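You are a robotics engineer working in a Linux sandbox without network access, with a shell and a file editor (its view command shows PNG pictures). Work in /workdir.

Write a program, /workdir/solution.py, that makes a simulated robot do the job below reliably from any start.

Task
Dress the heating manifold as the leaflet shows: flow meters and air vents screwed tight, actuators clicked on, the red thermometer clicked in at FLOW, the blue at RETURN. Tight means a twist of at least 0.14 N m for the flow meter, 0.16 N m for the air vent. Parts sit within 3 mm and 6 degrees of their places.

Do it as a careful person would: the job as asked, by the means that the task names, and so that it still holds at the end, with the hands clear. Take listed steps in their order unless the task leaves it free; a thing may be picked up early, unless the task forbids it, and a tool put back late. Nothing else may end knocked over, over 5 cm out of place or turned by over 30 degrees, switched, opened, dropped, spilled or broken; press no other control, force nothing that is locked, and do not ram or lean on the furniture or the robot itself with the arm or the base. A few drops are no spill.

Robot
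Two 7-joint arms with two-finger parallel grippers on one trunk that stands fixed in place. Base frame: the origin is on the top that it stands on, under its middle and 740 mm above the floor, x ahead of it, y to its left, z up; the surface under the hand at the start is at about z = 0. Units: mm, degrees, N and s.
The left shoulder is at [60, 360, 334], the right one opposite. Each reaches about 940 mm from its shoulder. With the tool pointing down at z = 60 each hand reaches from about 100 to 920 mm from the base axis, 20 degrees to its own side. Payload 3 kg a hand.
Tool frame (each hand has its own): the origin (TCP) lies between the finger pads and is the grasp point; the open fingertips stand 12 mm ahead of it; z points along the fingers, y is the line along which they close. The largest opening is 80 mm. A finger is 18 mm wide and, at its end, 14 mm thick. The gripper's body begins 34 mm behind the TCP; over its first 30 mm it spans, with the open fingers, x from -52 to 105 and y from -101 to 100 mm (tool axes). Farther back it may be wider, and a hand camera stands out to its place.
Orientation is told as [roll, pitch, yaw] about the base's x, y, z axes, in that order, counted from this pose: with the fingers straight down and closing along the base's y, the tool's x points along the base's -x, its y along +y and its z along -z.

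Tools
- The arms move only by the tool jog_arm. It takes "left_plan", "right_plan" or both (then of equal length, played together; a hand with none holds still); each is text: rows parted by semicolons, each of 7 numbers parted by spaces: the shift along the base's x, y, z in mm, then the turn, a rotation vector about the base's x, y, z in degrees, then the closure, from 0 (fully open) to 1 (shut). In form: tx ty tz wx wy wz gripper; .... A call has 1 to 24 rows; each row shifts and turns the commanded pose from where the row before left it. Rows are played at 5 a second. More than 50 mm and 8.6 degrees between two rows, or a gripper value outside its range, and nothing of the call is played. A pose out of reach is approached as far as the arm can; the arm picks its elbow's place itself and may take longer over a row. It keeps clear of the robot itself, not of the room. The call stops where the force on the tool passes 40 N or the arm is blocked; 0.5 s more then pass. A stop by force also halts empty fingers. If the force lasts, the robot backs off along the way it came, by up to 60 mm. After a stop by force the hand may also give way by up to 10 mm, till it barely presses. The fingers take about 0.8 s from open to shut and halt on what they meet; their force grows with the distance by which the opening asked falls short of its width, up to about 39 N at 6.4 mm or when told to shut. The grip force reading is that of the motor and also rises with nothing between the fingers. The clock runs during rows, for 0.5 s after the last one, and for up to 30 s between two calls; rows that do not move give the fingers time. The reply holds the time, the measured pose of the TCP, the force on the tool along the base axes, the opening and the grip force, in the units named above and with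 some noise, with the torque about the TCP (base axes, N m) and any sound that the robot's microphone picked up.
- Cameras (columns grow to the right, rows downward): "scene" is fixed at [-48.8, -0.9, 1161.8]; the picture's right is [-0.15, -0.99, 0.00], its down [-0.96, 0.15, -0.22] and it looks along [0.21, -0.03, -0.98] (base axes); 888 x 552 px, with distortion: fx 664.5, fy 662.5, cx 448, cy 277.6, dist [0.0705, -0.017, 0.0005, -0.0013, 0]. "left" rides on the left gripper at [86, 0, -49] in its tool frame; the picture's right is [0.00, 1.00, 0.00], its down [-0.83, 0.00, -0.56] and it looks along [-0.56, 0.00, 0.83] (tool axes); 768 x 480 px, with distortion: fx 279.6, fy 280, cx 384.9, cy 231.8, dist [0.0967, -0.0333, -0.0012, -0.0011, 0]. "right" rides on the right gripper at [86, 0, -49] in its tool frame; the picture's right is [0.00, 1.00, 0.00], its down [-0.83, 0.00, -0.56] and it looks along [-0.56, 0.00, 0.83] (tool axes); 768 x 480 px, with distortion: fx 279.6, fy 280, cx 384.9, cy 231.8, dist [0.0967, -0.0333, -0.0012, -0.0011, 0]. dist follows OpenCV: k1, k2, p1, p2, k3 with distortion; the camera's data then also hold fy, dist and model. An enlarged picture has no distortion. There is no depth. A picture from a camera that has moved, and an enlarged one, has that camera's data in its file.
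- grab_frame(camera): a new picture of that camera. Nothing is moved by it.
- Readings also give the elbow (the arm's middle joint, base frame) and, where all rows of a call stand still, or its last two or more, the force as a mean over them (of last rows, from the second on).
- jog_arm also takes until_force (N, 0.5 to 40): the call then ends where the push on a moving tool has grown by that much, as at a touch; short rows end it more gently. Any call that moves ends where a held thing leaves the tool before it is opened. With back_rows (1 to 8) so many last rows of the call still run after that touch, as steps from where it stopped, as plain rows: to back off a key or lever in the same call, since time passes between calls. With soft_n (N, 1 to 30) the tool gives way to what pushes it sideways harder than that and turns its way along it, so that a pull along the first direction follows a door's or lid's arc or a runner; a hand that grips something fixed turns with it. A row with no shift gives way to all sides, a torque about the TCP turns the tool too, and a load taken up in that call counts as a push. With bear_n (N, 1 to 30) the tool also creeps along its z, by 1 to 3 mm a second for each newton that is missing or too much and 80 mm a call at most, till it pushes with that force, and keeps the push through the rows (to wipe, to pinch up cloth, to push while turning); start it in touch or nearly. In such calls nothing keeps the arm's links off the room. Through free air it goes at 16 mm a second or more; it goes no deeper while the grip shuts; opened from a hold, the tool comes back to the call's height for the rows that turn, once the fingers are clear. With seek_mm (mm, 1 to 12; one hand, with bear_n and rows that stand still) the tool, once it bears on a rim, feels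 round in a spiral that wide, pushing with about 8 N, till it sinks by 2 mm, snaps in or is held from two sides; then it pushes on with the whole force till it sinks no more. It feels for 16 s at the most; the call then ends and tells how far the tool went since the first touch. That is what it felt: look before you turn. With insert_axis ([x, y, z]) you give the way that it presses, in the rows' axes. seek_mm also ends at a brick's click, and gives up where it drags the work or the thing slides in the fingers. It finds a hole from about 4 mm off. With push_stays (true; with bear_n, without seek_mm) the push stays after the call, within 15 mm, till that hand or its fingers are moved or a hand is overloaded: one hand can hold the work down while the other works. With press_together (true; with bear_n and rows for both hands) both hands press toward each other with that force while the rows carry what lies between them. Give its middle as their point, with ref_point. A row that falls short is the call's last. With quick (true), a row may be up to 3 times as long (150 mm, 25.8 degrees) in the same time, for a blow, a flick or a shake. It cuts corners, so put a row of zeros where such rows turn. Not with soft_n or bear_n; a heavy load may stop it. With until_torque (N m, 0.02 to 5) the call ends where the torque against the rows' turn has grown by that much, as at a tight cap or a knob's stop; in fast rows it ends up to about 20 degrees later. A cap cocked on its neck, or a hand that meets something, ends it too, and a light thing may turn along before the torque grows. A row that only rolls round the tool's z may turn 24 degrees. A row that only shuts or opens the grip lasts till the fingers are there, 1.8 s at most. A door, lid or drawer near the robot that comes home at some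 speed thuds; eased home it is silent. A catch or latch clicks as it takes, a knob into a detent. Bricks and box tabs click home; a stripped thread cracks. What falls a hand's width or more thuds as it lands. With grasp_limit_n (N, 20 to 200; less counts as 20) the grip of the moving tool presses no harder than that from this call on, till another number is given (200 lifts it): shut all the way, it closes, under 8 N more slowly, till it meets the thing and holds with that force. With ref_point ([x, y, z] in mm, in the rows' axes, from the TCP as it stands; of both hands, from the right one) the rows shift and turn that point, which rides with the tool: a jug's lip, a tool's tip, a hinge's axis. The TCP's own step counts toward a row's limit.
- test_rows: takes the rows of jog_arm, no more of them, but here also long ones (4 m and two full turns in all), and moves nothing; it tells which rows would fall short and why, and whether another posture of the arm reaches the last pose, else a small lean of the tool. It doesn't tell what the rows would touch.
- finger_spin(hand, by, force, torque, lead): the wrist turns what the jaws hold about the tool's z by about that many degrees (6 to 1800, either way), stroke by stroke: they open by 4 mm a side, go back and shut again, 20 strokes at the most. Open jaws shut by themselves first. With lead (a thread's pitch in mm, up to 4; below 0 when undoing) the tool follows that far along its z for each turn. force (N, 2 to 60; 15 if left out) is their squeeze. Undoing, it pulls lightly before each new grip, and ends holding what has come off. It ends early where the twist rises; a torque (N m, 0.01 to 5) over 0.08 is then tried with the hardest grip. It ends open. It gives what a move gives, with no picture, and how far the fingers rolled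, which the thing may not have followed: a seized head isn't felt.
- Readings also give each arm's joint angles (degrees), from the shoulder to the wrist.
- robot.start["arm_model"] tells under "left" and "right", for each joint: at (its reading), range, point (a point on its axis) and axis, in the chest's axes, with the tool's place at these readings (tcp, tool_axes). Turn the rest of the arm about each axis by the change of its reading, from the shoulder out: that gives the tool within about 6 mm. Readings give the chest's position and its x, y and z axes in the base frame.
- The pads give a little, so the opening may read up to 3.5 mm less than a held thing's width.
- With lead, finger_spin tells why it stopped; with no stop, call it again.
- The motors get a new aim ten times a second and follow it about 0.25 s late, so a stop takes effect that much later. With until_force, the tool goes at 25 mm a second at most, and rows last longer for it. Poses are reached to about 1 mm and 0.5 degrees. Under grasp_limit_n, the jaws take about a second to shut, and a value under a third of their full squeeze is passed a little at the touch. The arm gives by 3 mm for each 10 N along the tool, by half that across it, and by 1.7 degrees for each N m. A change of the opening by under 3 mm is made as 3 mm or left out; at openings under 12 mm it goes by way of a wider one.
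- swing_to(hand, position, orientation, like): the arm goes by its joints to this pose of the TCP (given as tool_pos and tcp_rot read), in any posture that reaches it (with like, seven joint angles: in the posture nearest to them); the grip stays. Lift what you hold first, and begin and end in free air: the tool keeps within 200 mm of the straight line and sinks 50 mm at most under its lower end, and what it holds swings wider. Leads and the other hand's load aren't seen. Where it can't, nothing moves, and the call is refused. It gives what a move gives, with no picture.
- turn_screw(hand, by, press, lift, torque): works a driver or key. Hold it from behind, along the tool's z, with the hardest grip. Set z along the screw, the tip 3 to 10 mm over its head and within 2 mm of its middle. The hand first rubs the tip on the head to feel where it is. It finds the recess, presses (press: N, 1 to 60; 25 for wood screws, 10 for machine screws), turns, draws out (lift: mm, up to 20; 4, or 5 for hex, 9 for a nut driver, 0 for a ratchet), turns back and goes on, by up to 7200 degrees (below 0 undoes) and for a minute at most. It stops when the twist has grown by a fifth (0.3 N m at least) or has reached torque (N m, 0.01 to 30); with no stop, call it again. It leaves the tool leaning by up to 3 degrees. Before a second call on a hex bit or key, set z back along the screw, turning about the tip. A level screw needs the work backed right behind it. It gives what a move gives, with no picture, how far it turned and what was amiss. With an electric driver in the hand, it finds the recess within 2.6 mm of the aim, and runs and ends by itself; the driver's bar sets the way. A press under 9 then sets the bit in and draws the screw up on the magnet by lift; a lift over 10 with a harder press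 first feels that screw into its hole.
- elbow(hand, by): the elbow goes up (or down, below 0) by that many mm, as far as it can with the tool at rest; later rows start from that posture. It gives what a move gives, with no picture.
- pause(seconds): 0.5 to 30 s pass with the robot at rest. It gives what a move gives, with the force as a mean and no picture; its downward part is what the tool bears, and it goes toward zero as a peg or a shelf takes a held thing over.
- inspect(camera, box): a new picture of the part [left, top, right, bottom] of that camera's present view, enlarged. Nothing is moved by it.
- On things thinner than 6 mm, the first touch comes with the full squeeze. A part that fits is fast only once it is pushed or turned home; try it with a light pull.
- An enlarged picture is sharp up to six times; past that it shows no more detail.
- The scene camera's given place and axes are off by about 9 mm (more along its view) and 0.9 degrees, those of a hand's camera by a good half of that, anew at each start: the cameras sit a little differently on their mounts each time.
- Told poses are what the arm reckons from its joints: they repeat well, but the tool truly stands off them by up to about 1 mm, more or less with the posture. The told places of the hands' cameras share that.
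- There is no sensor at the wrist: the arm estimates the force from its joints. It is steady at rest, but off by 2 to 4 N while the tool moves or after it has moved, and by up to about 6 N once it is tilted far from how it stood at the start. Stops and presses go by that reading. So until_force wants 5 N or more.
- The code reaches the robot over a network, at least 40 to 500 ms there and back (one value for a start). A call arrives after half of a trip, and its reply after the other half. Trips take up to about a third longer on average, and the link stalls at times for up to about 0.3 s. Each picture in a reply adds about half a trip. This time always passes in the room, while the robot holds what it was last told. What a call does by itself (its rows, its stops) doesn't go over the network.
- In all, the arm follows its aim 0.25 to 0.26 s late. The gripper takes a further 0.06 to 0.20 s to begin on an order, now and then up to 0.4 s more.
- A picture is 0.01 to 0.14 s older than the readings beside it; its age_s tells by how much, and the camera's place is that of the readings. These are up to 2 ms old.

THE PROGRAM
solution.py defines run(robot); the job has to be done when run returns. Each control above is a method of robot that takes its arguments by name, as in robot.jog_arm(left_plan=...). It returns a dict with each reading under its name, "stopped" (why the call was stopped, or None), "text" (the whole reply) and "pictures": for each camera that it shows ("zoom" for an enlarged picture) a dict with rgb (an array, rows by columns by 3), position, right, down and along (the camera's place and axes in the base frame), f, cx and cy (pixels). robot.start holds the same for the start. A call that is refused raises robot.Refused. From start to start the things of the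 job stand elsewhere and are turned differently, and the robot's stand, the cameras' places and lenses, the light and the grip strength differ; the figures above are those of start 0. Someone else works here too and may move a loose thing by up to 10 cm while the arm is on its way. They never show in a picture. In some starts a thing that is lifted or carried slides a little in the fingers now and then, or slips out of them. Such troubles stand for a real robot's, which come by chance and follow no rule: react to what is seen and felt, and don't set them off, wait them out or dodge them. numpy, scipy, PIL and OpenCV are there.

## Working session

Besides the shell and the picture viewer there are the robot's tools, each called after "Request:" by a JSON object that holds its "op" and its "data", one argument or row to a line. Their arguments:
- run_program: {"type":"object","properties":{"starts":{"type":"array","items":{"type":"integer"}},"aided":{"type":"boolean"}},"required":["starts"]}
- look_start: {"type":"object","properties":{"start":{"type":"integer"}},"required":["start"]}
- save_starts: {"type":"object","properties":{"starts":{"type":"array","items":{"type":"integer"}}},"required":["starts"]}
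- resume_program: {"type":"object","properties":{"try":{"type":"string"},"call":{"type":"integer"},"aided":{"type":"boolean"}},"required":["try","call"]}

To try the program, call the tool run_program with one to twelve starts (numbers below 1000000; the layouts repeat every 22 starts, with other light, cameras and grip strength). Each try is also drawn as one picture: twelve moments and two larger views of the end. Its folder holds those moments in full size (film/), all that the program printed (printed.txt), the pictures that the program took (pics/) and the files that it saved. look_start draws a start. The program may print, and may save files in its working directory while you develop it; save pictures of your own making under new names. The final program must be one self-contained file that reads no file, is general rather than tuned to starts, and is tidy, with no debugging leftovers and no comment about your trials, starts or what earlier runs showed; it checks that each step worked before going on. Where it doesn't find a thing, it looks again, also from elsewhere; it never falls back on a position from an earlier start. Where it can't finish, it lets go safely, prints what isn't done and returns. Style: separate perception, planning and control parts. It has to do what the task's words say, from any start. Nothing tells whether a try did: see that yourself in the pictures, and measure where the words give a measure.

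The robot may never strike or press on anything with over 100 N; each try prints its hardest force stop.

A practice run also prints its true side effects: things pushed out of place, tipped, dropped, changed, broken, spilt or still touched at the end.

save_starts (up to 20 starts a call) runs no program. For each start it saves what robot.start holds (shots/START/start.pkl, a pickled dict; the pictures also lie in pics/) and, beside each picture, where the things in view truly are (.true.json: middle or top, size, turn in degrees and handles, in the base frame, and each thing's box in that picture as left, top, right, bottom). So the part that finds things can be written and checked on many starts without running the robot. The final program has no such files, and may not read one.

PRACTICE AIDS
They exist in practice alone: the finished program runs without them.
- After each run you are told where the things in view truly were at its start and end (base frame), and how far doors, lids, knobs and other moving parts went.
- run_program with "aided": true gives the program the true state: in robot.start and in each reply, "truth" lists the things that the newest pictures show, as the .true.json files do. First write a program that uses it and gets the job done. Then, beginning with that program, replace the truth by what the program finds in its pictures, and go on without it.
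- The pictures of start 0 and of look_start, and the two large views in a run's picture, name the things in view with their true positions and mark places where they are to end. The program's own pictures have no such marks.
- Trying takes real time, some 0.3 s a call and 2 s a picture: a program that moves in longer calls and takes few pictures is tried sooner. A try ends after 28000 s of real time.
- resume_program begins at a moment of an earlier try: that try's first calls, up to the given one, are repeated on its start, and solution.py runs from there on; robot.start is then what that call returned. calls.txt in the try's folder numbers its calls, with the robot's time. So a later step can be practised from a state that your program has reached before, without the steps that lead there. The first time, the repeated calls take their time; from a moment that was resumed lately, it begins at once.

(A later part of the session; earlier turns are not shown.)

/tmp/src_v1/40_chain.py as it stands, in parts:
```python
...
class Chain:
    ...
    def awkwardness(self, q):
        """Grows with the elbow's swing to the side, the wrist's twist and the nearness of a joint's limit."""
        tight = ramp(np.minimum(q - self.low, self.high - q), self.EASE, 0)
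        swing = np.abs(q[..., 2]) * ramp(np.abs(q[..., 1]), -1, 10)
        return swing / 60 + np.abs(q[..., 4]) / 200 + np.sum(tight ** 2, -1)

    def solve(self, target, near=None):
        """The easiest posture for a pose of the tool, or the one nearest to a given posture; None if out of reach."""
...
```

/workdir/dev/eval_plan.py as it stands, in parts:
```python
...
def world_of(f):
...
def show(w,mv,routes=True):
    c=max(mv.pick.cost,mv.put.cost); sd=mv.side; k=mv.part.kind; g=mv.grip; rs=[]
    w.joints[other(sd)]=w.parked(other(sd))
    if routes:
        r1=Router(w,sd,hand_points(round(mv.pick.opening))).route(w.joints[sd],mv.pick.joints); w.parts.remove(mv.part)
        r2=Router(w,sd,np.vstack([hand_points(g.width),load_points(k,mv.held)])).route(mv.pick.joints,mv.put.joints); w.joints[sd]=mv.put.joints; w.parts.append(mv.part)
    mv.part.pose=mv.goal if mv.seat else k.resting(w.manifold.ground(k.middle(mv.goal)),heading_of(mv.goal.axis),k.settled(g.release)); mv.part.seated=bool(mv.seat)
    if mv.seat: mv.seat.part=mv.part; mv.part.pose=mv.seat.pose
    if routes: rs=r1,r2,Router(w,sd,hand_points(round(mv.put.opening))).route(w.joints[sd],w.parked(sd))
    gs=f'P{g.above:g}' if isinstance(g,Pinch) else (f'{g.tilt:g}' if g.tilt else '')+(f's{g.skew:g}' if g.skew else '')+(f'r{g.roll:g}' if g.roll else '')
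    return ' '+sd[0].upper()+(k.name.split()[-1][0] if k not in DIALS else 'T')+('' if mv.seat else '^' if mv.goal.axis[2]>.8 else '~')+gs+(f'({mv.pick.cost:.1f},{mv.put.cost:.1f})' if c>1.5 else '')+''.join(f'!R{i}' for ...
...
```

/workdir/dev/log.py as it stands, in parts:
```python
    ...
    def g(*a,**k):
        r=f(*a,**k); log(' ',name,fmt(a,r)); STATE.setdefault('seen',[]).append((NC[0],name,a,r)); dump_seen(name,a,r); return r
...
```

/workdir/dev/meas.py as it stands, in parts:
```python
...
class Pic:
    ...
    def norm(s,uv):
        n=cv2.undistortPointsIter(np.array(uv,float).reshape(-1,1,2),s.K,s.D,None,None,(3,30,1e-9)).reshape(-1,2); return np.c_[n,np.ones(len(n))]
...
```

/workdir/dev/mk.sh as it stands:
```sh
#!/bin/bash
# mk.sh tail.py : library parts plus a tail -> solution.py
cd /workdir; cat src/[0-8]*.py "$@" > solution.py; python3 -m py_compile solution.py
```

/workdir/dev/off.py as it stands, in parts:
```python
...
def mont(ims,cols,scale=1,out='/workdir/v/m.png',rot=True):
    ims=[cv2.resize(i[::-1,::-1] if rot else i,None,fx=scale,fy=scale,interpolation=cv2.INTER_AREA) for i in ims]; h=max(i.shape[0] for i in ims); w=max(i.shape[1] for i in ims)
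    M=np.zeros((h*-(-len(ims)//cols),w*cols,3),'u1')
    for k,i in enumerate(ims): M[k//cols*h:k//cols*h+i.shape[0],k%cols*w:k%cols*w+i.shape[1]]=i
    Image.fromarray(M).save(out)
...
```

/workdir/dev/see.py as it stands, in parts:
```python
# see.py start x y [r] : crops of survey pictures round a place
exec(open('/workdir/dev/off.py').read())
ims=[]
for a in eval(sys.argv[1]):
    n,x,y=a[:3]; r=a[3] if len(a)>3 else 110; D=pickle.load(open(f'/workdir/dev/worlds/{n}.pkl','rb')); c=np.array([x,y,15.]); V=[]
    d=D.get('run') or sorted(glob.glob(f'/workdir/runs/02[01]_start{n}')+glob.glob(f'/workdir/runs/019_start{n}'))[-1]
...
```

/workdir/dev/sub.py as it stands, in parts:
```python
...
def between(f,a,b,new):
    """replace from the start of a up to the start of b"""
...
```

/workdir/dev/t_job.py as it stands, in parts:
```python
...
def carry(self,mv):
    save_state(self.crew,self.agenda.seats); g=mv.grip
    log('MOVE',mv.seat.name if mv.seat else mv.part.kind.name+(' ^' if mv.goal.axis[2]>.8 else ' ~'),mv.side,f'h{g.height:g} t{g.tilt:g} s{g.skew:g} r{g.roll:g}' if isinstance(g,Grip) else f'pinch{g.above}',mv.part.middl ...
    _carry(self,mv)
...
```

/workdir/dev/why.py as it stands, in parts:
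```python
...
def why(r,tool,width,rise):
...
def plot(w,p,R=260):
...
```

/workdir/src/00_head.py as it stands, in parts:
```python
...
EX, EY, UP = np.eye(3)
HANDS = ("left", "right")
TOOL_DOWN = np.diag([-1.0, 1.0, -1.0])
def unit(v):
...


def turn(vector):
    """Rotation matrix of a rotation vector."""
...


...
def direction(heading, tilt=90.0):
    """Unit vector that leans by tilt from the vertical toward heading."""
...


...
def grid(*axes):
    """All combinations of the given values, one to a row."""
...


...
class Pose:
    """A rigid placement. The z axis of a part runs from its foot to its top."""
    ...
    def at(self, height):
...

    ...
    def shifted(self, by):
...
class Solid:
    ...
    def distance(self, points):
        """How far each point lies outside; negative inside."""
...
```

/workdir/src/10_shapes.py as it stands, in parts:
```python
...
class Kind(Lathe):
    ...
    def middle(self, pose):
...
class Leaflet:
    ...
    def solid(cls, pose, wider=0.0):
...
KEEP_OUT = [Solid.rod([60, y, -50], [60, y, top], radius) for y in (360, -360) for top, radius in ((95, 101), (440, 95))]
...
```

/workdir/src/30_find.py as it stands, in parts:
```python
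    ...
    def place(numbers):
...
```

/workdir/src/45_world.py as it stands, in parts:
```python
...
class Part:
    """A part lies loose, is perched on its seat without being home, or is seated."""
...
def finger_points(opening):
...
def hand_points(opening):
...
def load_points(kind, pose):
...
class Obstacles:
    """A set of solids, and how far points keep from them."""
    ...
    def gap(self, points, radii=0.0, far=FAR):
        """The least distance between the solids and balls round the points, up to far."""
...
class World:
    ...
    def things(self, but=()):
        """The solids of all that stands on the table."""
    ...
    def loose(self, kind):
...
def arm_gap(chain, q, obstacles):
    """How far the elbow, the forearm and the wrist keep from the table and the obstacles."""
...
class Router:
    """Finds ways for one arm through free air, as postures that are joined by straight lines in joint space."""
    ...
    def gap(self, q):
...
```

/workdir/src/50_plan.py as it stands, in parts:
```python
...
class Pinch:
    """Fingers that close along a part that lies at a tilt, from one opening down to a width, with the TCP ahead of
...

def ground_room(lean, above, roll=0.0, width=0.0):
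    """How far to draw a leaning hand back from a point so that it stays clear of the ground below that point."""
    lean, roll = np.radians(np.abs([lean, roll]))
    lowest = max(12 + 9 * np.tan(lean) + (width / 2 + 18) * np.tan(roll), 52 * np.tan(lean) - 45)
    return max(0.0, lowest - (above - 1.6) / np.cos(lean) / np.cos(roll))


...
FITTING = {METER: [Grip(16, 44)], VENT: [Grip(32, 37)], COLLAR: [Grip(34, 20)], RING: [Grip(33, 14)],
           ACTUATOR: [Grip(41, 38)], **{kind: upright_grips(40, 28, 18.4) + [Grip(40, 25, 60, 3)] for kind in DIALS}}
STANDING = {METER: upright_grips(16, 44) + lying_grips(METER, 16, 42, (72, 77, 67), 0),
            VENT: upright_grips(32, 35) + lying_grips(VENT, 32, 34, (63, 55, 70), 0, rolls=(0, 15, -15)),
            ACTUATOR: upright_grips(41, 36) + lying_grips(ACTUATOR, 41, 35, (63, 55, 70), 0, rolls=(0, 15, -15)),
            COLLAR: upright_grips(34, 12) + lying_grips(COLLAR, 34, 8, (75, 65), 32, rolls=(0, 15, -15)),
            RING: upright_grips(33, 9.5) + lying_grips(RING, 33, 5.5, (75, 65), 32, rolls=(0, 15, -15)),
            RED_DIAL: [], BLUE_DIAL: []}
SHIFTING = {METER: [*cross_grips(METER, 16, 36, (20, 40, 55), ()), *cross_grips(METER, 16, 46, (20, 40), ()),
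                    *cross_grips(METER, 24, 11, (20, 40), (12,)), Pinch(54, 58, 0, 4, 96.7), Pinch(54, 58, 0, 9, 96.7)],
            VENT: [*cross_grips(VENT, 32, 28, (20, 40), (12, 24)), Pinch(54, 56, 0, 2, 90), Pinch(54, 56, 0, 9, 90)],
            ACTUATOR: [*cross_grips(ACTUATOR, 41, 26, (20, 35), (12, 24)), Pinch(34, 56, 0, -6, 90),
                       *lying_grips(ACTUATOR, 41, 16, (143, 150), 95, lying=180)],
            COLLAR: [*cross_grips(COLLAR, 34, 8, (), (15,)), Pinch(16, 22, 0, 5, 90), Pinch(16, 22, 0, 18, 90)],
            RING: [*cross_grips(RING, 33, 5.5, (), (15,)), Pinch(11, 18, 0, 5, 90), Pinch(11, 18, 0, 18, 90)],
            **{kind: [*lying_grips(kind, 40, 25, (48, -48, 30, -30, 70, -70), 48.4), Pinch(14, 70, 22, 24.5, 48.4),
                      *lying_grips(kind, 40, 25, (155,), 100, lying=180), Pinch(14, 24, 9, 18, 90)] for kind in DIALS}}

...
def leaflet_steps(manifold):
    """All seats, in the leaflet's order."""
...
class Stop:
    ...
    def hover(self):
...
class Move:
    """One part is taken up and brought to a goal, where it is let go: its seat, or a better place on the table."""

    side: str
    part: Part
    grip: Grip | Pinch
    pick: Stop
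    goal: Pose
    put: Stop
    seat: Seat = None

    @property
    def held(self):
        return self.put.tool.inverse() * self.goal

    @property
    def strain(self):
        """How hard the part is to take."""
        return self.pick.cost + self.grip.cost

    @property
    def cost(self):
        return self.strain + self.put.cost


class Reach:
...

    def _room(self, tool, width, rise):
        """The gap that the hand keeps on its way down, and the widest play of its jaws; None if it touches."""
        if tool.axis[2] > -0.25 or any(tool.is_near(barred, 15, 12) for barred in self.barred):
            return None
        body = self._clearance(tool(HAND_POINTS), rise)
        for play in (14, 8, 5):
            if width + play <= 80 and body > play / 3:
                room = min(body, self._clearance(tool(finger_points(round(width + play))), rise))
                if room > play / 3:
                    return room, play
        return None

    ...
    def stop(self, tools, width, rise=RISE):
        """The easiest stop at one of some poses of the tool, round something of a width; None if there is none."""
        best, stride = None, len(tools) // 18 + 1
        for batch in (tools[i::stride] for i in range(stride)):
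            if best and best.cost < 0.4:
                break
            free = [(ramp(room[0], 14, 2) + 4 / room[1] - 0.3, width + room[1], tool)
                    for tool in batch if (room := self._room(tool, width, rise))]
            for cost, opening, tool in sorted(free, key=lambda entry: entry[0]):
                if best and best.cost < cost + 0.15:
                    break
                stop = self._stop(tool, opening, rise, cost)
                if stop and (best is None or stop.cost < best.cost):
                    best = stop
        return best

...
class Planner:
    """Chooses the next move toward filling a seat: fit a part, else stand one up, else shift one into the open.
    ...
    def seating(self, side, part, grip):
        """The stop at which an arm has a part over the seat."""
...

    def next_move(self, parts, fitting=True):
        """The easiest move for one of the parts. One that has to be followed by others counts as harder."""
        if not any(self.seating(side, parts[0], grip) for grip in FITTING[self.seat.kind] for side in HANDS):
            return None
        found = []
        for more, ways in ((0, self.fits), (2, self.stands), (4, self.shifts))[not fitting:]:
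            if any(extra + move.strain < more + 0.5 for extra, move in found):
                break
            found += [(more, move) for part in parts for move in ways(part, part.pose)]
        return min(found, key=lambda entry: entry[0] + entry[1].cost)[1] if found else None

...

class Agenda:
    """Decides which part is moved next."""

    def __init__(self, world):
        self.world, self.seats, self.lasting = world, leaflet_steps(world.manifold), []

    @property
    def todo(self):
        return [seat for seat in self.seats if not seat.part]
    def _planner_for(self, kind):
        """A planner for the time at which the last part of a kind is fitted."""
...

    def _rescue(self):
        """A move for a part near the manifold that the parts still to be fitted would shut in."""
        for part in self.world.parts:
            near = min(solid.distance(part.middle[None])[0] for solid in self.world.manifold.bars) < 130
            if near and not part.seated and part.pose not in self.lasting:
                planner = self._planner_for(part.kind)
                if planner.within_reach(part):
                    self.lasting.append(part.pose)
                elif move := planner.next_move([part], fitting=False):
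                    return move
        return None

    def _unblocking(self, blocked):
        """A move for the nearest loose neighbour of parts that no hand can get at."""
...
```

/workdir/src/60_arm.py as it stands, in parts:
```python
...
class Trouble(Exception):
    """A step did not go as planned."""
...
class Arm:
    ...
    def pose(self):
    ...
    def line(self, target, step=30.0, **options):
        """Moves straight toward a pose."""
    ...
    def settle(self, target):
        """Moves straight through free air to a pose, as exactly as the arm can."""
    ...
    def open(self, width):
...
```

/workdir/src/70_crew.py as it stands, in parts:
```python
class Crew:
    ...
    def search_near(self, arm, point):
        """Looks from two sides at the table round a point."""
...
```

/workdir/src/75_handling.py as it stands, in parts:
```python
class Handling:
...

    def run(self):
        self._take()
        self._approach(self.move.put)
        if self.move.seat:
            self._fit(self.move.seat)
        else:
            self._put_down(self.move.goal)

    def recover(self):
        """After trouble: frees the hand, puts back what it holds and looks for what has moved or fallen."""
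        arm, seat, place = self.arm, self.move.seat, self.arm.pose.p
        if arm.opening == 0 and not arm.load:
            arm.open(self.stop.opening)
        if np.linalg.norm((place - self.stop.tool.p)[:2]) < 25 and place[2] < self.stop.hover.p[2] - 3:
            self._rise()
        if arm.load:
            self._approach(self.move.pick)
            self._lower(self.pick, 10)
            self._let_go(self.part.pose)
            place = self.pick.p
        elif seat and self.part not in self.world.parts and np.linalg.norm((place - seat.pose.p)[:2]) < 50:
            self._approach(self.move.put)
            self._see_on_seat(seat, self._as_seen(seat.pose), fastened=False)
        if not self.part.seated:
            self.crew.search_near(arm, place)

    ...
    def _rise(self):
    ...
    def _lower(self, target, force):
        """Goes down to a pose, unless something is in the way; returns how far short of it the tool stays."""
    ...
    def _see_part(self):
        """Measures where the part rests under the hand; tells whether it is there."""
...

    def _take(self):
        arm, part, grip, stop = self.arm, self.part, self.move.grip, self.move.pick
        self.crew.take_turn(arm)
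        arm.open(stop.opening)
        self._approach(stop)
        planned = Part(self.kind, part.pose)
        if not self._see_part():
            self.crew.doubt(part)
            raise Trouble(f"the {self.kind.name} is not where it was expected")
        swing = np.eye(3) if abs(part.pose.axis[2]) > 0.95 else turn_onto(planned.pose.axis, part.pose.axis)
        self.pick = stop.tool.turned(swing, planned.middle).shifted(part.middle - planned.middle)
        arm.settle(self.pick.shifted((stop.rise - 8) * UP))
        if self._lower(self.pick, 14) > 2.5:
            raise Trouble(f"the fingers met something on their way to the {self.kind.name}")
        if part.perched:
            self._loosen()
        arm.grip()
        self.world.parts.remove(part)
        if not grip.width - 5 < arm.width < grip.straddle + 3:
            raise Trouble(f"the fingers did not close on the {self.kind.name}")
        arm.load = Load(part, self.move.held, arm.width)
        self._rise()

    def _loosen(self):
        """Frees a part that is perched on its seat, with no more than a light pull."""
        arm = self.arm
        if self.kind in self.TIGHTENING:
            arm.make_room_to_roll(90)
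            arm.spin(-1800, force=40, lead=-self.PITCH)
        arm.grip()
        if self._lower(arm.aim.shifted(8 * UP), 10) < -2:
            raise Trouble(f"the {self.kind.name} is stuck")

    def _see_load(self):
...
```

View /workdir/v/m.png

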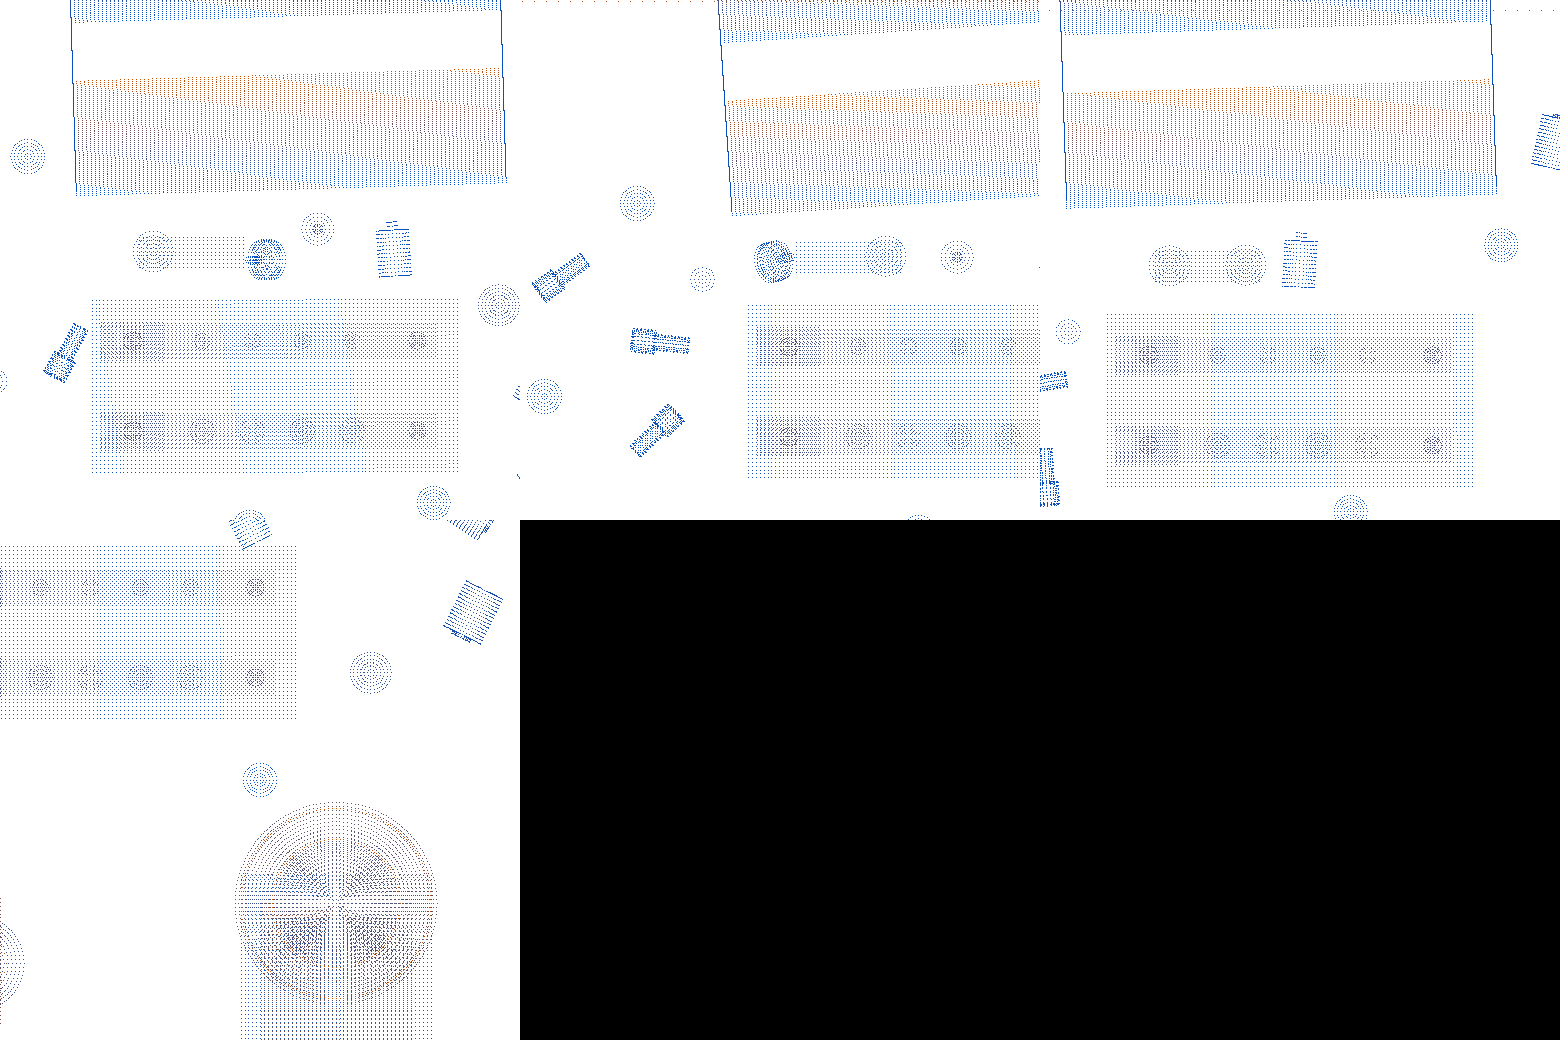

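```bash
cd /workdir; export OMP_NUM_THREADS=1; cp v/m.png v/m1.png; python3 dev/why.py "[(1,(121,-250),0),(4,(180,-340),6),(11,(163,295),6)]" | cut -c1-200; cp v/m.png v/m2.png; python3 dev/see.py "[(5,456,-72,70),(13,463,14,70),(6,470,-147,90)]"
```

```text
===== 1 adapter ring [ 121.4  -250.13    5.5 ] local [-113.98 -185.41    5.5 ] axis [-0.  0.  1.] leaflet [245.2  -44.97   0.  ]
left [('hit67', 222), ('table', 162), ('up', 105), ('hit66', 71), ('hit13', 23)]
     hit67@95,12,-40:-2 stand (9.5, 45, 0.0, 0.0) -80
     hit67@95,12,-40:-4 stand (9.5, 45, 0.0, 0.0) -90
     hit66@9,34,12:-5 stand (9.5, 45, 0.0, 0.0) -70
right [('up', 211), ('table', 206), ('hit67', 124), ('hit66', 42), ('hit13', 24)]
     hit67@95,12,-40:-2 stand (9.5, 45, 0.0, 0.0) -80
     hit66@9,34,12:-2 stand (14.3, 55, 0.0, 0.0) -80
     hit13@-20,-100,-108:-3 stand (14.3, 55, 0.0, 0.0) -90
===== 4 adapter ring [ 179.73 -340.21    5.5 ] local [-104.25 -275.08    5.5 ] axis [-0. -0.  1.] leaflet [ 244.3  -154.15    0.  ]
left [('hit67', 194), ('table', 116), ('up', 70), ('hit66', 63), ('hit58', 12), ('hit13', 6)]
     hit66@-51,0,-45:-5 stand (9.5, -25, 0.0, 0.0) 10
     hit66@-52,23,-44:-6 stand (9.5, -25, 0.0, 0.0) 0
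     hit66@-52,22,-44:-10 stand (9.5, -25, 0.0, 0.0) -10
right [('up', 211), ('table', 206), ('hit67', 120), ('hit66', 42), ('hit58', 13), ('hit13', 10)]
     hit66@-51,0,-45:-5 stand (9.5, -25, 0.0, 0.0) 10
     hit66@-52,23,-44:-6 stand (9.5, -25, 0.0, 0.0) 0
     hit66@8,-34,11:-9 stand (9.5, 45, 0.0, 0.0) 140
===== 11 locking collar [162.58 294.63   8.  ] local [-122.92  160.45    8.  ] axis [0. 0. 1.] leaflet [236.8  -80.12   0.  ]
left [('up', 211), ('table', 204), ('hit65', 129), ('hit64', 47), ('hit14', 5), ('hit13', 3), ('hit31', 1)]
     hit14@-20,60,-108:-1 stand (14.3, 55, 0.0, 0.0) 120
     hit13@-25,-42,-118:-1 stand (14.3, 55, 0.0, 0.0) 170
     hit64@9,34,12:-3 stand (14.3, 55, 0.0, 0.0) 180
right [('hit65', 224), ('table', 141), ('up', 89), ('hit64', 70), ('hit14', 5), ('hit13', 3), ('hit31', 1)]
     hit14@-20,60,-108:-1 stand (14.3, 55, 0.0, 0.0) 120
     hit13@-25,-42,-118:-1 stand (14.3, 55, 0.0, 0.0) 170
     hit64@9,34,12:-3 stand (14.3, 55, 0.0, 0.0) 180
{0: [0.0, 0.0, 5.0], 1: [2.0, 0.0, 95.0], 2: [0.0, 0.0, 715.0], 3: [-4.0, 360.0, -15.0], 4: [-18.0, 360.0, 65.0], 5: [60.0, 360.0, 10.0], 6: [60.0, 360.0, 235.0], 7: [-4.0, -360.0, -15.0], 8: [-18.0, 
```

View /workdir/v/m.png

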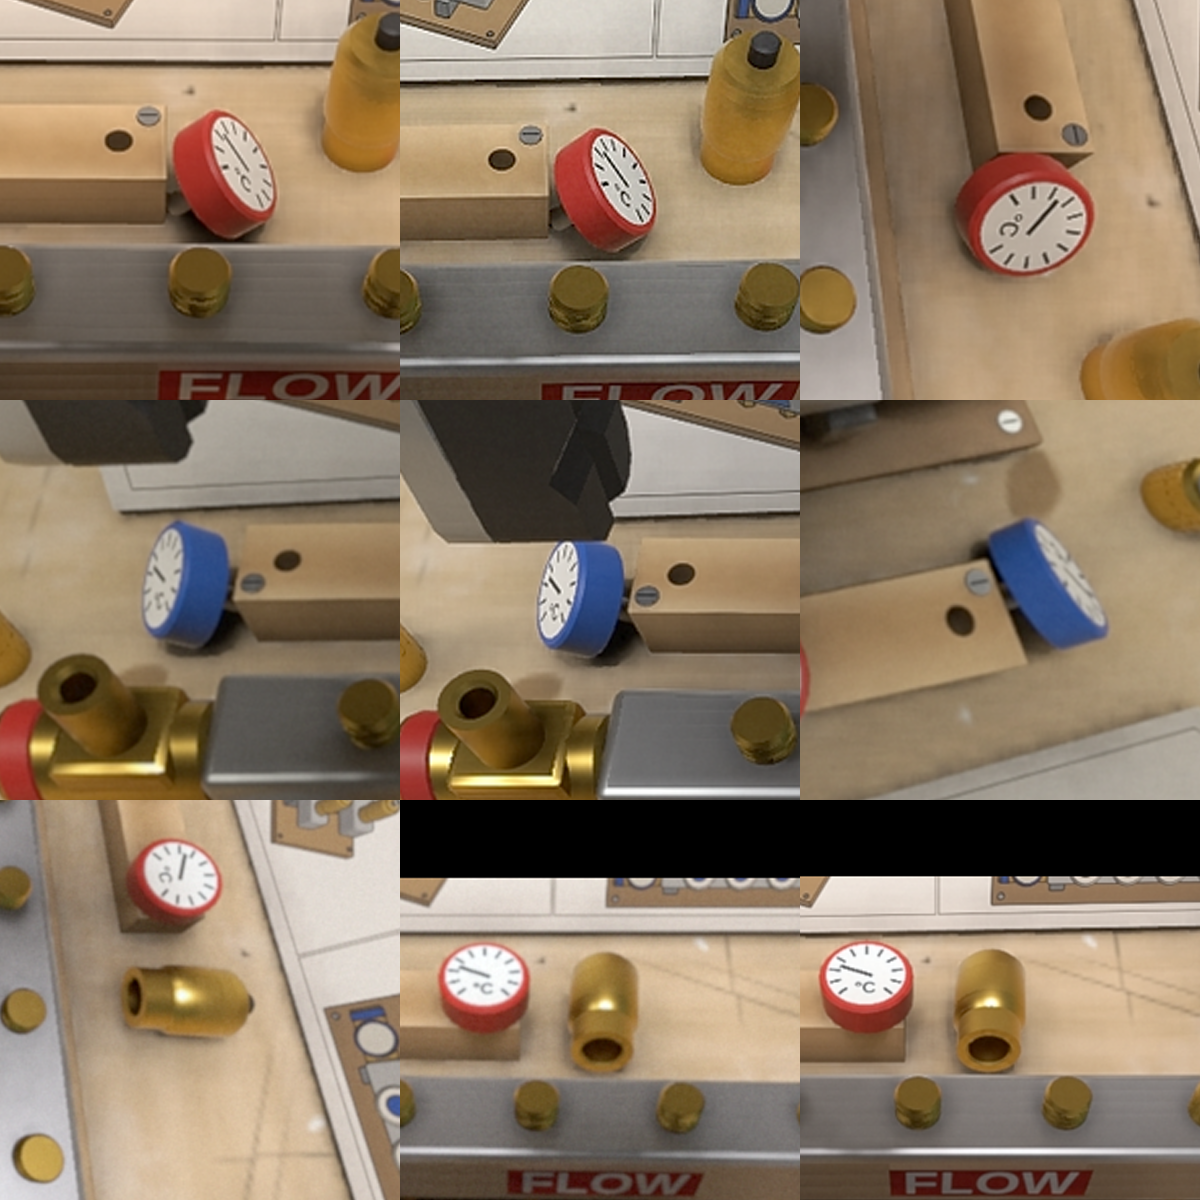

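```bash
cd /workdir; export OMP_NUM_THREADS=1 OPENBLAS_NUM_THREADS=1; cat > /tmp/x1.py <<'EOF'
exec(open('/workdir/dev/eval_plan.py').read().split("if __name__")[0])
def case(n,xy,filled):
    w=world_of(f'/workdir/dev/worlds/{n}.pkl'); p=min(w.parts,key=lambda p:np.linalg.norm(p.middle[:2]-xy)); S=leaflet_steps(w.manifold)
    w.parts=[p]+[Part(s.kind,s.pose,True) for s in S[:filled]]; O=Obstacles(w.things([p])+KEEP_OUT); k=p.kind; rng=np.random.default_rng(0)
    def clear(tool,op):
        P=tool(hand_points(op))
        if P[:,2].min()<1: return -99
        return O.gap(np.vstack([P,P+25*UP,P+50*UP]),far=40)
    def ik(tool):
        o=[(w.chains[h].awkwardness(q),h) for h in HANDS if (q:=w.chains[h].solve(tool)) is not None and arm_gap(w.chains[h],q,Obstacles(w.things([p])))>8]
        return (round(float(min(o)[0]),1),min(o)[1][0]) if o else None
    G=[]
    for tilt in (-25,-20,-15,-10,0,10,20,30,40,45,50,55):
        for off in (0,3,6):
          for sg in ((1,-1) if abs(tilt)<=20 else (np.sign(tilt),)):
            t=np.radians(abs(tilt)); z=max(12*np.cos(t)+9*np.sin(t),52*np.sin(t)-45*np.cos(t) if tilt>0 else 0)+1.6
            lead=np.sign(tilt)*max(0,12*np.sin(t)-9*np.cos(t))+sg*off
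            for yaw in range(0,360,5):
                R=turn(yaw*UP)@turn(tilt*EY)@TOOL_DOWN; tool=Pose(p.pose.p+z*UP+lead*direction(yaw),R); G.append((clear(tool,round(2*k.radius+5)),tilt,off*sg,yaw,tool))
    G.sort(key=lambda e:-e[0]); print(n,k.name,xy,filled); print('  G',[(round(float(g[0]),1),*map(int,g[1:4]),ik(g[4])) for g in G[:6]])
    D=[]
    for _ in range(9000):
        op=rng.choice([2,40,80]); tilt=rng.uniform(0,45); a=rng.uniform(0,360); yaw=rng.uniform(0,360); R=turn(yaw*UP)@turn(direction(a)*tilt)@TOOL_DOWN
        F=finger_points(op)@R.T; c=F[F[:,2].argmin()]; tool=Pose(p.pose.at(k.height-4)-c,R); D.append((clear(tool,op),op,tilt,a,yaw,tool))
    D.sort(key=lambda e:-e[0]); print('  D',[(round(float(g[0]),1),*map(int,g[1:5]),ik(g[5])) for g in D[:6]],flush=True)
for a in [(1,(121,-250),6),(4,(180,-340),6),(11,(163,295),6),(13,(183,-284),6),(13,(183,-284),0)]: case(*a)
EOF
python3 /tmp/x1.py
```

```text
1 adapter ring (121, -250) 6
  G [(2.8, 55, 6, 100, None), (1.6, 50, 6, 100, None), (0.3, 55, 6, 105, None), (0.1, 55, 3, 100, None), (-0.0, -15, -6, 330, None), (-0.0, -10, 3, 220, (1.2, 'r'))]
  D [(11.5, 80, 34, 86, 35, (2.1, 'r')), (10.5, 80, 36, 255, 226, None), (10.3, 80, 32, 269, 226, (2.3, 'r')), (10.1, 80, 35, 264, 237, (2.3, 'r')), (10.1, 80, 36, 252, 239, (0.8, 'l')), (8.9, 80, 36, 259, 224, None)]
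4 adapter ring (180, -340) 6
  G [(-0.0, -10, 6, 135, (0.0, 'l')), (-0.0, 10, -6, 315, None), (-0.1, 40, 3, 300, (1.9, 'r')), (-0.1, -20, 3, 235, None), (-0.1, 20, -3, 55, None), (-0.1, -20, -6, 150, (0.1, 'l'))]
  D [(5.5, 80, 35, 281, 192, None), (4.1, 80, 26, 277, 211, None), (2.9, 80, 32, 91, 36, (0.2, 'l')), (2.0, 2, 34, 278, 187, None), (1.3, 80, 37, 299, 174, None), (1.2, 40, 34, 274, 198, None)]
11 locking collar (163, 295) 6
  G [(1.9, 50, 6, 305, (0.3, 'l')), (1.7, 50, 6, 300, (0.4, 'l')), (1.7, 50, 6, 355, (0.3, 'r')), (1.6, 50, 6, 350, (0.3, 'r')), (0.8, 50, 6, 0, (0.2, 'r')), (0.5, 55, 3, 355, (0.1, 'l'))]
  D [(9.4, 40, 42, 91, 358, (0.2, 'r')), (8.2, 80, 41, 89, 305, (0.4, 'r')), (7.0, 80, 44, 81, 312, (0.4, 'r')), (6.7, 80, 34, 91, 356, (0.2, 'r')), (6.0, 80, 35, 269, 143, (0.3, 'r')), (5.7, 80, 36, 279, 140, None)]
13 adapter ring (183, -284) 6
  G [(0.7, -10, -6, 235, None), (-0.0, 10, -6, 190, None), (-0.0, -15, -3, 155, None), (-0.0, 10, 6, 5, (0.1, 'l')), (-0.0, 10, -6, 175, None), (-0.1, -15, 6, 350, None)]
  D [(12.5, 80, 35, 264, 237, (2.2, 'r')), (8.8, 80, 0, 310, 353, (0.0, 'l')), (8.8, 80, 33, 85, 14, (0.2, 'l')), (8.6, 80, 12, 89, 6, (0.1, 'l')), (7.8, 80, 24, 81, 11, (0.2, 'l')), (7.4, 80, 27, 251, 217, None)]
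13 adapter ring (183, -284) 0
  G [(2.4, -15, -3, 235, (0.2, 'l')), (1.6, -20, 3, 235, (0.2, 'l')), (0.7, -10, -6, 235, (0.1, 'l')), (0.3, -20, 0, 235, (0.2, 'l')), (0.3, -20, 0, 235, (0.2, 'l')), (0.3, -15, -6, 235, (0.2, 'l'))]
  D [(12.5, 80, 35, 264, 237, (2.2, 'r')), (8.8, 80, 0, 310, 353, (0.0, 'l')), (8.8, 80, 33, 85, 14, (0.2, 'l')), (8.6, 80, 12, 89, 6, (0.1, 'l')), (7.8, 80, 24, 81, 11, (0.2, 'l')), (7.4, 80, 27, 251, 217, (0.2, 'l'))]
```

```bash
cd /workdir; export OMP_NUM_THREADS=1 OPENBLAS_NUM_THREADS=1; cat > /tmp/e1.py <<'EOF'
import sys; sys.path.insert(0,'dev'); from sub import *
f='50_plan.py'
sub(f,'''def ground_room(''','''class Hook:
    """The lowest corner of a wide open finger, set into a ring or on top of another part to draw it over the table."""

    straddle, cost = 75, 0.0
    TURNS = [turn(yaw * UP) @ turn(pitch * EY) @ turn(roll * EX) @ TOOL_DOWN
             for yaw, pitch, roll in grid(range(0, 360, 15), (-20, 0, 20, 35), (-32, -20, -8, 8, 20, 32))]

    def taking(self, kind, pose, way):
        touch = np.r_[kind.middle(pose)[:2], load_points(kind, pose)[:, 2].max() - 4] + 5 * way
        corners = grid([-9, 9], [-54, 54], [12]) @ np.transpose(self.TURNS, (0, 2, 1))
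        return [Pose(touch - tips[tips[:, 2] < tips[:, 2].min() + 1].mean(0), R) for tips, R in zip(corners, self.TURNS)]


def ground_room(''')
sub(f,'grip: Grip | Pinch\n','grip: Grip | Pinch | Hook\n')
sub(f,'for play in (14, 8, 5):','for play in (14, 8, 5, 2):')
sub(f,'''Pinch(14, 70, 22, 24.5, 48.4),
''','''
                      *(Pinch(14, 70, 22, above, 48.4) for above in (24.5, 27)),
''')
s=open('src/'+f).read().replace('48.4), \n','48.4),\n').replace('self._room(','self.room(').replace('def _room(self, tool, width, rise)','def room(self, tool, width, rise=RISE)'); open('src/'+f,'w').write(s)
between(f,'    def next_move(self, parts','class Agenda','''    def drags(self, part, pose):
        """Ways to draw a part to a place close by where it is easier to take."""
        kind, hook, goals = part.kind, Hook(), []
        things, body = Obstacles(self.world.things([part])), load_points(kind, pose.shifted(UP))
        for length, heading in grid((35, 60, 90), range(0, 360, 30)):
            shift = length * direction(heading)
            if things.gap(np.vstack([body + share * shift for share in (0.25, 0.5, 0.75, 1)]), far=1) > 0:
                goals.append((self._strain(part, pose.shifted(shift)) + length / 200, tuple(shift)))
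        for _, shift in sorted(goal for goal in goals if goal[0] < 2)[:8]:
            moves, shift = [], np.array(shift)
            for side in HANDS:
                reach = self.now(side, part)
                tools = [tool for tool in hook.taking(kind, pose, unit(shift))
                         if all(reach.room(tool.shifted(share * shift), hook.straddle) for share in (0, 1, 0.5))]
                pick = reach.stop(tools, hook.straddle)
                if pick and (put := reach.stop([pick.tool.shifted(shift)], hook.straddle)):
                    moves.append(Move(side, part, hook, pick, pose.shifted(shift), put))
            if moves:
                return moves
        return []

    def next_move(self, parts, fitting=True):
        """The easiest move for one of the parts. One that has to be followed by others counts as harder."""
        if not any(self.seating(side, parts[0], grip) for grip in FITTING[self.seat.kind] for side in HANDS):
            return None
        found = []
        for more, ways in ((0, self.fits), (2, self.stands), (4, self.shifts), (7, self.drags))[not fitting:]:
            if any(extra + move.strain < more + 0.5 for extra, move in found):
                break
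            found += [(more, move) for part in parts for move in ways(part, part.pose)]
        return min(found, key=lambda entry: entry[0] + entry[1].cost)[1] if found else None

    def _strain(self, part, pose, enough=0.6):
        """How hard a part will be to take from a pose when the seat's turn has come; less than enough is not sought."""
        least, kind = np.inf, part.kind
        for grip, side in itertools.product(FITTING[kind] + STANDING[kind] + SHIFTING[kind], HANDS):
            if least > max(enough, grip.cost) and (pick := self.then(side, part).stop(grip.taking(kind, pose), grip.straddle)):
                least = min(least, pick.cost + grip.cost)
        return least

    def within_reach(self, part):
        return self._strain(part, part.pose, 1.6) <= 1.6


''')
sub(f,'''                elif move := planner.next_move([part], fitting=False):
''','''                elif move := planner.next_move([part], fitting=False) or self._unblocking([part]):
''')
sub('dev/eval_plan.py',"gs=f'P{g.above:g}' if","gs='DRAG%s'%(mv.goal.p-was)[:2].round() if isinstance(g,Hook) else f'P{g.above:g}' if")
sub('dev/eval_plan.py',"rs=[]\n","rs=[]; was=mv.part.pose.p\n")
sub('dev/eval_plan.py',"mv.goal if mv.seat else","mv.goal if mv.seat or isinstance(g,Hook) else")
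sub('dev/eval_plan.py',"r2=Router(w,sd,","r2=1 if isinstance(g,Hook) else Router(w,sd,")
sub('dev/why.py','r._room','r.room')
sub('dev/t_job.py',"else f'pinch{g.above}'","else 'hook' if isinstance(g,Hook) else f'pinch{g.above}'")
EOF
python3 /tmp/e1.py;  (timeout 570 python3 dev/eval_plan.py 1 4 5 6 11 13 | sed -E 's/ [LR][a-zT]( |$)/ /g; s/ [LR][a-zT]( |$)/ /g')
```

```text
1:  Rr^DRAG[-30.  52.](3.5,2.7) Rm^72 Lm^72 Rm~P9 Rm^72 Lc Rc^55 Rr Lr(1.9,0.7) Rr^55 Lr^-25 La^-15 Ra^70 Ra^70 Ra~P-6 Ra^70  [33 moves 56s max 10s]
4:  Lr^15 Lr^DRAG[ 18. -30.](1.8,1.0) Rm^72 Rm^72 Lc RT Lr Rr^55 Ra^70 Ra^70 Ra~90 Ra^70 Ra~145 Ra^70  [31 moves 43s max 8s]
5:  Lv~110 RT~P27 Lm^72 Lm^72 Rm~P9 Rm^72 Lv^70 Rc^-15 Rc^45 Lc^55 RT60 Lr Rr^55 La^70r-15(1.6,0.4) Ra^70r-15(1.6,0.7) Ra~143 Ra^70  [35 moves 26s max 4s]
6:  Lv~-70s-20(2.9,0.1) Rm^72 Lm~-90 Rm^72 Rm~90s-20 Rm^72 Lv^70 Lc Lc^-15 Rr Rr^55 Lr^-15 Ra^70 Ra^70 Ra~P-6 Ra^70  [34 moves 35s max 6s]
11:  Lc^55 Rm^72 Lm~-90 Lm^72 Rm^72 Rv~90r12 Rv^70 Rv~P9 Rv^70 Rc **NO locking collar 4 [([163, 295], 0, 0)] Lr Lr^-15 Rr^55 Ra^70 Ra^70 Ra^70r15(1.9,0.3)  [34 moves 196s max 18s]
13:  RT~DRAG[45. 78.] Lr^DRAG[ 0. 60.] Lm~-90 Lm^72 Rm~90 Lm^72 Rm~-90 Rm^72 Lv~90r12 Lv^70 Rc Lr Rr^25 Rr^15 Ra^70 Ra^70r-15 Ra~-90 Ra^70  [36 moves 48s max 7s]
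```

```bash
cd /workdir; export OMP_NUM_THREADS=1 OPENBLAS_NUM_THREADS=1; cat > /tmp/x2.py <<'EOF'
exec(open('/workdir/dev/why.py').read().split("if __name__")[0])
w=world_of('/workdir/dev/worlds/11.pkl'); p=min(w.parts,key=lambda p:np.linalg.norm(p.middle[:2]-(163,295))); A=Agenda(w); pl=A._planner_for(p.kind)
mont([plot(w,p)],1,rot=False)
print([(q.kind.name,q.middle.round().tolist()) for q in w.parts if np.linalg.norm(q.middle-p.middle)<200])
things, body = Obstacles(w.things([p])), load_points(p.kind, p.pose.shifted(UP))
for L,h in grid((35,60,90),range(0,360,30)):
    s=L*direction(h); g=things.gap(np.vstack([body + share * s for share in (0.25, 0.5, 0.75, 1)]), far=1)
    if g>0:
        st=pl._strain(p,p.pose.shifted(s))
        if st<9: print(L,h,round(st,1),[sum(all(pl.now(sd,p).room(t.shifted(k*s),75) for k in ks) for t in Hook().taking(p.kind,p.pose,unit(s))) for sd in HANDS for ks in ((0,),(0,.5,1))])
EOF
python3 /tmp/x2.py
```

```text
Traceback (most recent call last):
  File "/tmp/x2.py", line 1, in <module>
    exec(open('/workdir/dev/why.py').read().split("if __name__")[0])
    ~~~~^^^^^^^^^^^^^^^^^^^^^^^^^^^^^^^^^^^^^^^^^^^^^^^^^^^^^^^^^^^^
  File "<string>", line 2
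    exec(open('/workdir/dev/eval_plan.py').read().split("
                                                        ^
SyntaxError: unterminated string literal (detected at line 2)
```

```bash
cd /workdir; export OMP_NUM_THREADS=1 OPENBLAS_NUM_THREADS=1; sed -i '1s/.*/exec(open("\/workdir\/dev\/why.py").read().rsplit("if __name__",1)[0])/' /tmp/x2.py; python3 /tmp/x2.py
```

```text
[('locking collar', [163.0, 295.0, 8.0]), ('locking collar', [122.0, 206.0, 8.0]), ('flow meter', [331.0, 341.0, 11.0])]
35.0 0.0 0.7 [2, 0, 2, 0]
35.0 30.0 0.8 [2, 2, 2, 2]
35.0 60.0 1.5 [2, 0, 2, 0]
35.0 270.0 1.1 [2, 2, 2, 2]
35.0 300.0 1.0 [3, 1, 3, 1]
35.0 330.0 0.7 [3, 0, 3, 0]
60.0 0.0 0.3 [2, 0, 2, 0]
60.0 30.0 0.3 [2, 1, 2, 1]
60.0 60.0 0.7 [2, 0, 2, 0]
60.0 240.0 1.4 [1, 0, 1, 0]
60.0 270.0 0.9 [2, 1, 2, 1]
60.0 300.0 0.3 [3, 0, 3, 0]
60.0 330.0 0.2 [3, 0, 3, 0]
90.0 0.0 0.1 [2, 0, 2, 0]
90.0 30.0 0.2 [2, 1, 2, 1]
90.0 60.0 0.4 [2, 0, 2, 0]
90.0 270.0 0.5 [2, 1, 2, 1]
90.0 300.0 0.6 [3, 0, 3, 0]
```

View /workdir/v/m.png

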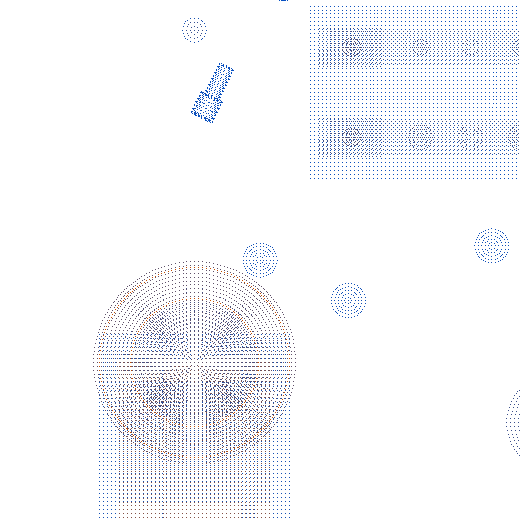

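```bash
cd /workdir; export OMP_NUM_THREADS=1 OPENBLAS_NUM_THREADS=1; cat > /tmp/e1.py <<'EOF'
import sys; sys.path.insert(0,'dev'); from sub import *
f='50_plan.py'
sub(f,"grid(range(0, 360, 15), (-20, 0, 20, 35), (-32, -20, -8, 8, 20, 32))","grid(range(0, 360, 12), (-20, 0, 20, 35, 48), (-32, -20, -8, 8, 20, 32))")
between(f,'    def next_move(self, parts','    def _strain','''    def next_move(self, parts, fitting=True):
        """The easiest move of one of the parts in a grip. One that has to be followed by others counts as harder."""
        if not any(self.seating(side, parts[0], grip) for grip in FITTING[self.seat.kind] for side in HANDS):
            return None
        found = []
        for more, ways in ((0, self.fits), (2, self.stands), (4, self.shifts))[not fitting:]:
            if any(extra + move.strain < more + 0.5 for extra, move in found):
                break
            found += [(more, move) for part in parts for move in ways(part, part.pose)]
        return min(found, key=lambda entry: entry[0] + entry[1].cost)[1] if found else None

''')
between(f,'    def _strain','class Agenda','''    def strain(self, part, pose, enough):
        """How hard a part will be to take from a pose when the seat's turn has come; less than enough is not sought."""
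        least, kind = np.inf, part.kind
        for grip, side in itertools.product(FITTING[kind] + STANDING[kind] + SHIFTING[kind], HANDS):
            if least > max(enough, grip.cost):
                pick = self.then(side, part).stop(grip.taking(kind, pose), grip.straddle)
                least = min(least, pick.cost + grip.cost) if pick else least
        return least


''')
sub(f,'self._strain(part, pose.shifted(shift)) +','self.strain(part, pose.shifted(shift), 0.6) +')
between(f,'    def _rescue',None,'''    def _unblocking(self, part):
        """A move for the nearest loose neighbour of a part."""
        neighbours = [other for other in self.world.parts if not other.seated and other is not part]
        for other in sorted(neighbours, key=lambda other: np.linalg.norm(other.middle - part.middle)):
            if np.linalg.norm(other.middle - part.middle) > 140:
                break
            if move := self._planner_for(other.kind).next_move([other], fitting=False):
                return move
        return None

    def _freeing(self, part):
        """A move toward freeing a part that no grip gets at: if it is not its neighbours' fault, it is dragged."""
        alone = copy.copy(self.world)
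        alone.parts = [other for other in self.world.parts if other.seated or other is part]
        if Planner(alone, self.todo[0]).strain(part, part.pose, 2.5) <= 2.5 and (move := self._unblocking(part)):
            return move
        drags = self._planner_for(part.kind).drags(part, part.pose)
        return min(drags, key=lambda move: move.cost) if drags else self._unblocking(part)

    def _rescue(self):
        """A move for a part near the manifold that the parts still to be fitted would shut in."""
        for part in self.world.parts:
            near = min(solid.distance(part.middle[None])[0] for solid in self.world.manifold.bars) < 130
            if near and not part.seated and part.pose not in self.lasting:
                planner = self._planner_for(part.kind)
                if planner.strain(part, part.pose, 1.6) <= 1.6:
                    self.lasting.append(part.pose)
                elif move := planner.next_move([part], fitting=False) or self._freeing(part):
                    return move
        return None

    def next_move(self):
        """The next move toward filling the first empty seat; None if there is none."""
        seat = self.todo[0]
        planner, parts = Planner(self.world, seat), self.world.loose(seat.kind)
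        if perched := [part for part in parts if part.perched]:
            return planner.next_move(perched)
        if move := self._rescue() or (parts and planner.next_move(parts)):
            return move
        return next((move for part in parts if (move := self._freeing(part))), None)


''')
f='75_handling.py'
sub(f,'''    def _take(self):
        arm, part, grip, stop = self.arm, self.part, self.move.grip, self.move.pick
''','''    def _reach_for_part(self):
        """Brings the open hand over the part, and aims it anew by what it sees there."""
        arm, part, stop = self.arm, self.part, self.move.pick
''')
sub(f,'''        arm.settle(self.pick.shifted((stop.rise - 8) * UP))
''','''        arm.settle(self.pick.shifted((stop.rise - 8) * UP))

    def _drag(self):
        shift = self.move.goal.p - self.part.pose.p
        self._reach_for_part()
        if self._lower(self.pick, 8) > 8:
            raise Trouble(f"the fingers met something on their way to the {self.kind.name}")
        self.stop, self.part.pose = self.move.put, self.part.pose.shifted(shift)
        self.arm.line(self.arm.aim.shifted(shift), until_force=20)
        self._rise()
        self._look_after()

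    def _look_after(self):
        """Looks for the part where it has just been left."""
        if not self._see_part():
            self.world.parts.remove(self.part)
            self.crew.search_near(self.arm, self.part.middle)

    def _take(self):
        arm, part, grip = self.arm, self.part, self.move.grip
        self._reach_for_part()
''')
sub(f,'''        if not self._see_part():
            self.world.parts.remove(self.part)
            self.crew.search_near(self.arm, spot)
''','''        self._look_after()
''')
sub(f,'''    def run(self):
        self._take()
''','''    def run(self):
        if isinstance(self.move.grip, Hook):
            self._drag()
            return
        self._take()
''')
sub(f,'''        if np.linalg.norm((place - self.stop.tool.p)[:2]) < 25 and place[2] < self.stop.hover.p[2] - 3:''','''        if np.linalg.norm((place - self.stop.tool.p)[:2]) < 90 and place[2] < self.stop.hover.p[2] - 3:''')
EOF
python3 /tmp/e1.py;  (timeout 570 python3 dev/eval_plan.py 1 4 5 6 11 13 | sed -E 's/ [LR][a-zT]( |$)/ /g; s/ [LR][a-zT]( |$)/ /g')
```

```text
1:  Rr^DRAG[-30.  52.](1.9,1.0) Rm^72 Lm^72 Rm~P9 Rm^72 Lc Rc^55 Rr Lr(1.9,0.7) Rr^55 Lr^-25 La^-15 Ra^70 Ra^70 Ra~P-6 Ra^70  [33 moves 59s max 10s]
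4:  Lr^15 Lr^DRAG[ 18. -30.](1.8,1.4) Rm^72 Rm^72 Lc RT Lr Rr^55 Ra^70 Ra^70 Ra~90 Ra^70 Ra~145 Ra^70  [31 moves 49s max 10s]
5:  Lv~110 RT~P27 Lm^72 Lm^72 Rm~P9 Rm^72 Lv^70 Rc^-15 Rc^45 Lc^55 RT60 Lr Rr^55 La^70r-15(1.6,0.4) Ra^70r-15(1.6,0.7) Ra~143 Ra^70  [35 moves 26s max 4s]
6:  Lv~-70s-20(2.9,0.1) Rm^72 Lm~-90 Rm^72 Rm~90s-20 Rm^72 Lv^70 Lc Lc^-15 Rr Rr^55 Lr^-15 Ra^70 Ra^70 Ra~P-6 Ra^70  [34 moves 33s max 5s]
11:  Rc^DRAG[78. 45.] Rm^72 Lm~-90 Lm^72 Rm^72 Rv~90r12 Rv^70 Rv~P9 Rv^70 Rc Lc^55 Rr Lr^-15 Rr^55 Ra^70 Ra^70 Ra^70r15(1.9,0.3)  [35 moves 26s max 8s]
13:  Rm^ RT~P27 Lr^DRAG[ 0. 60.] Lm~-90 Lm^72 Rm~90 Lm^72 Rm~-90 Rm^72 Lv~90r12 Lv^70 Rc RT25 Rr^25 Rr^15 Ra^70 Ra^70r-15 Ra~-90 Ra^70  [37 moves 44s max 6s]
```

```bash
cd /workdir; rm -f dev/hook.py; dev/mk.sh dev/log.py dev/t_job.py
```

```text
(no output)
```

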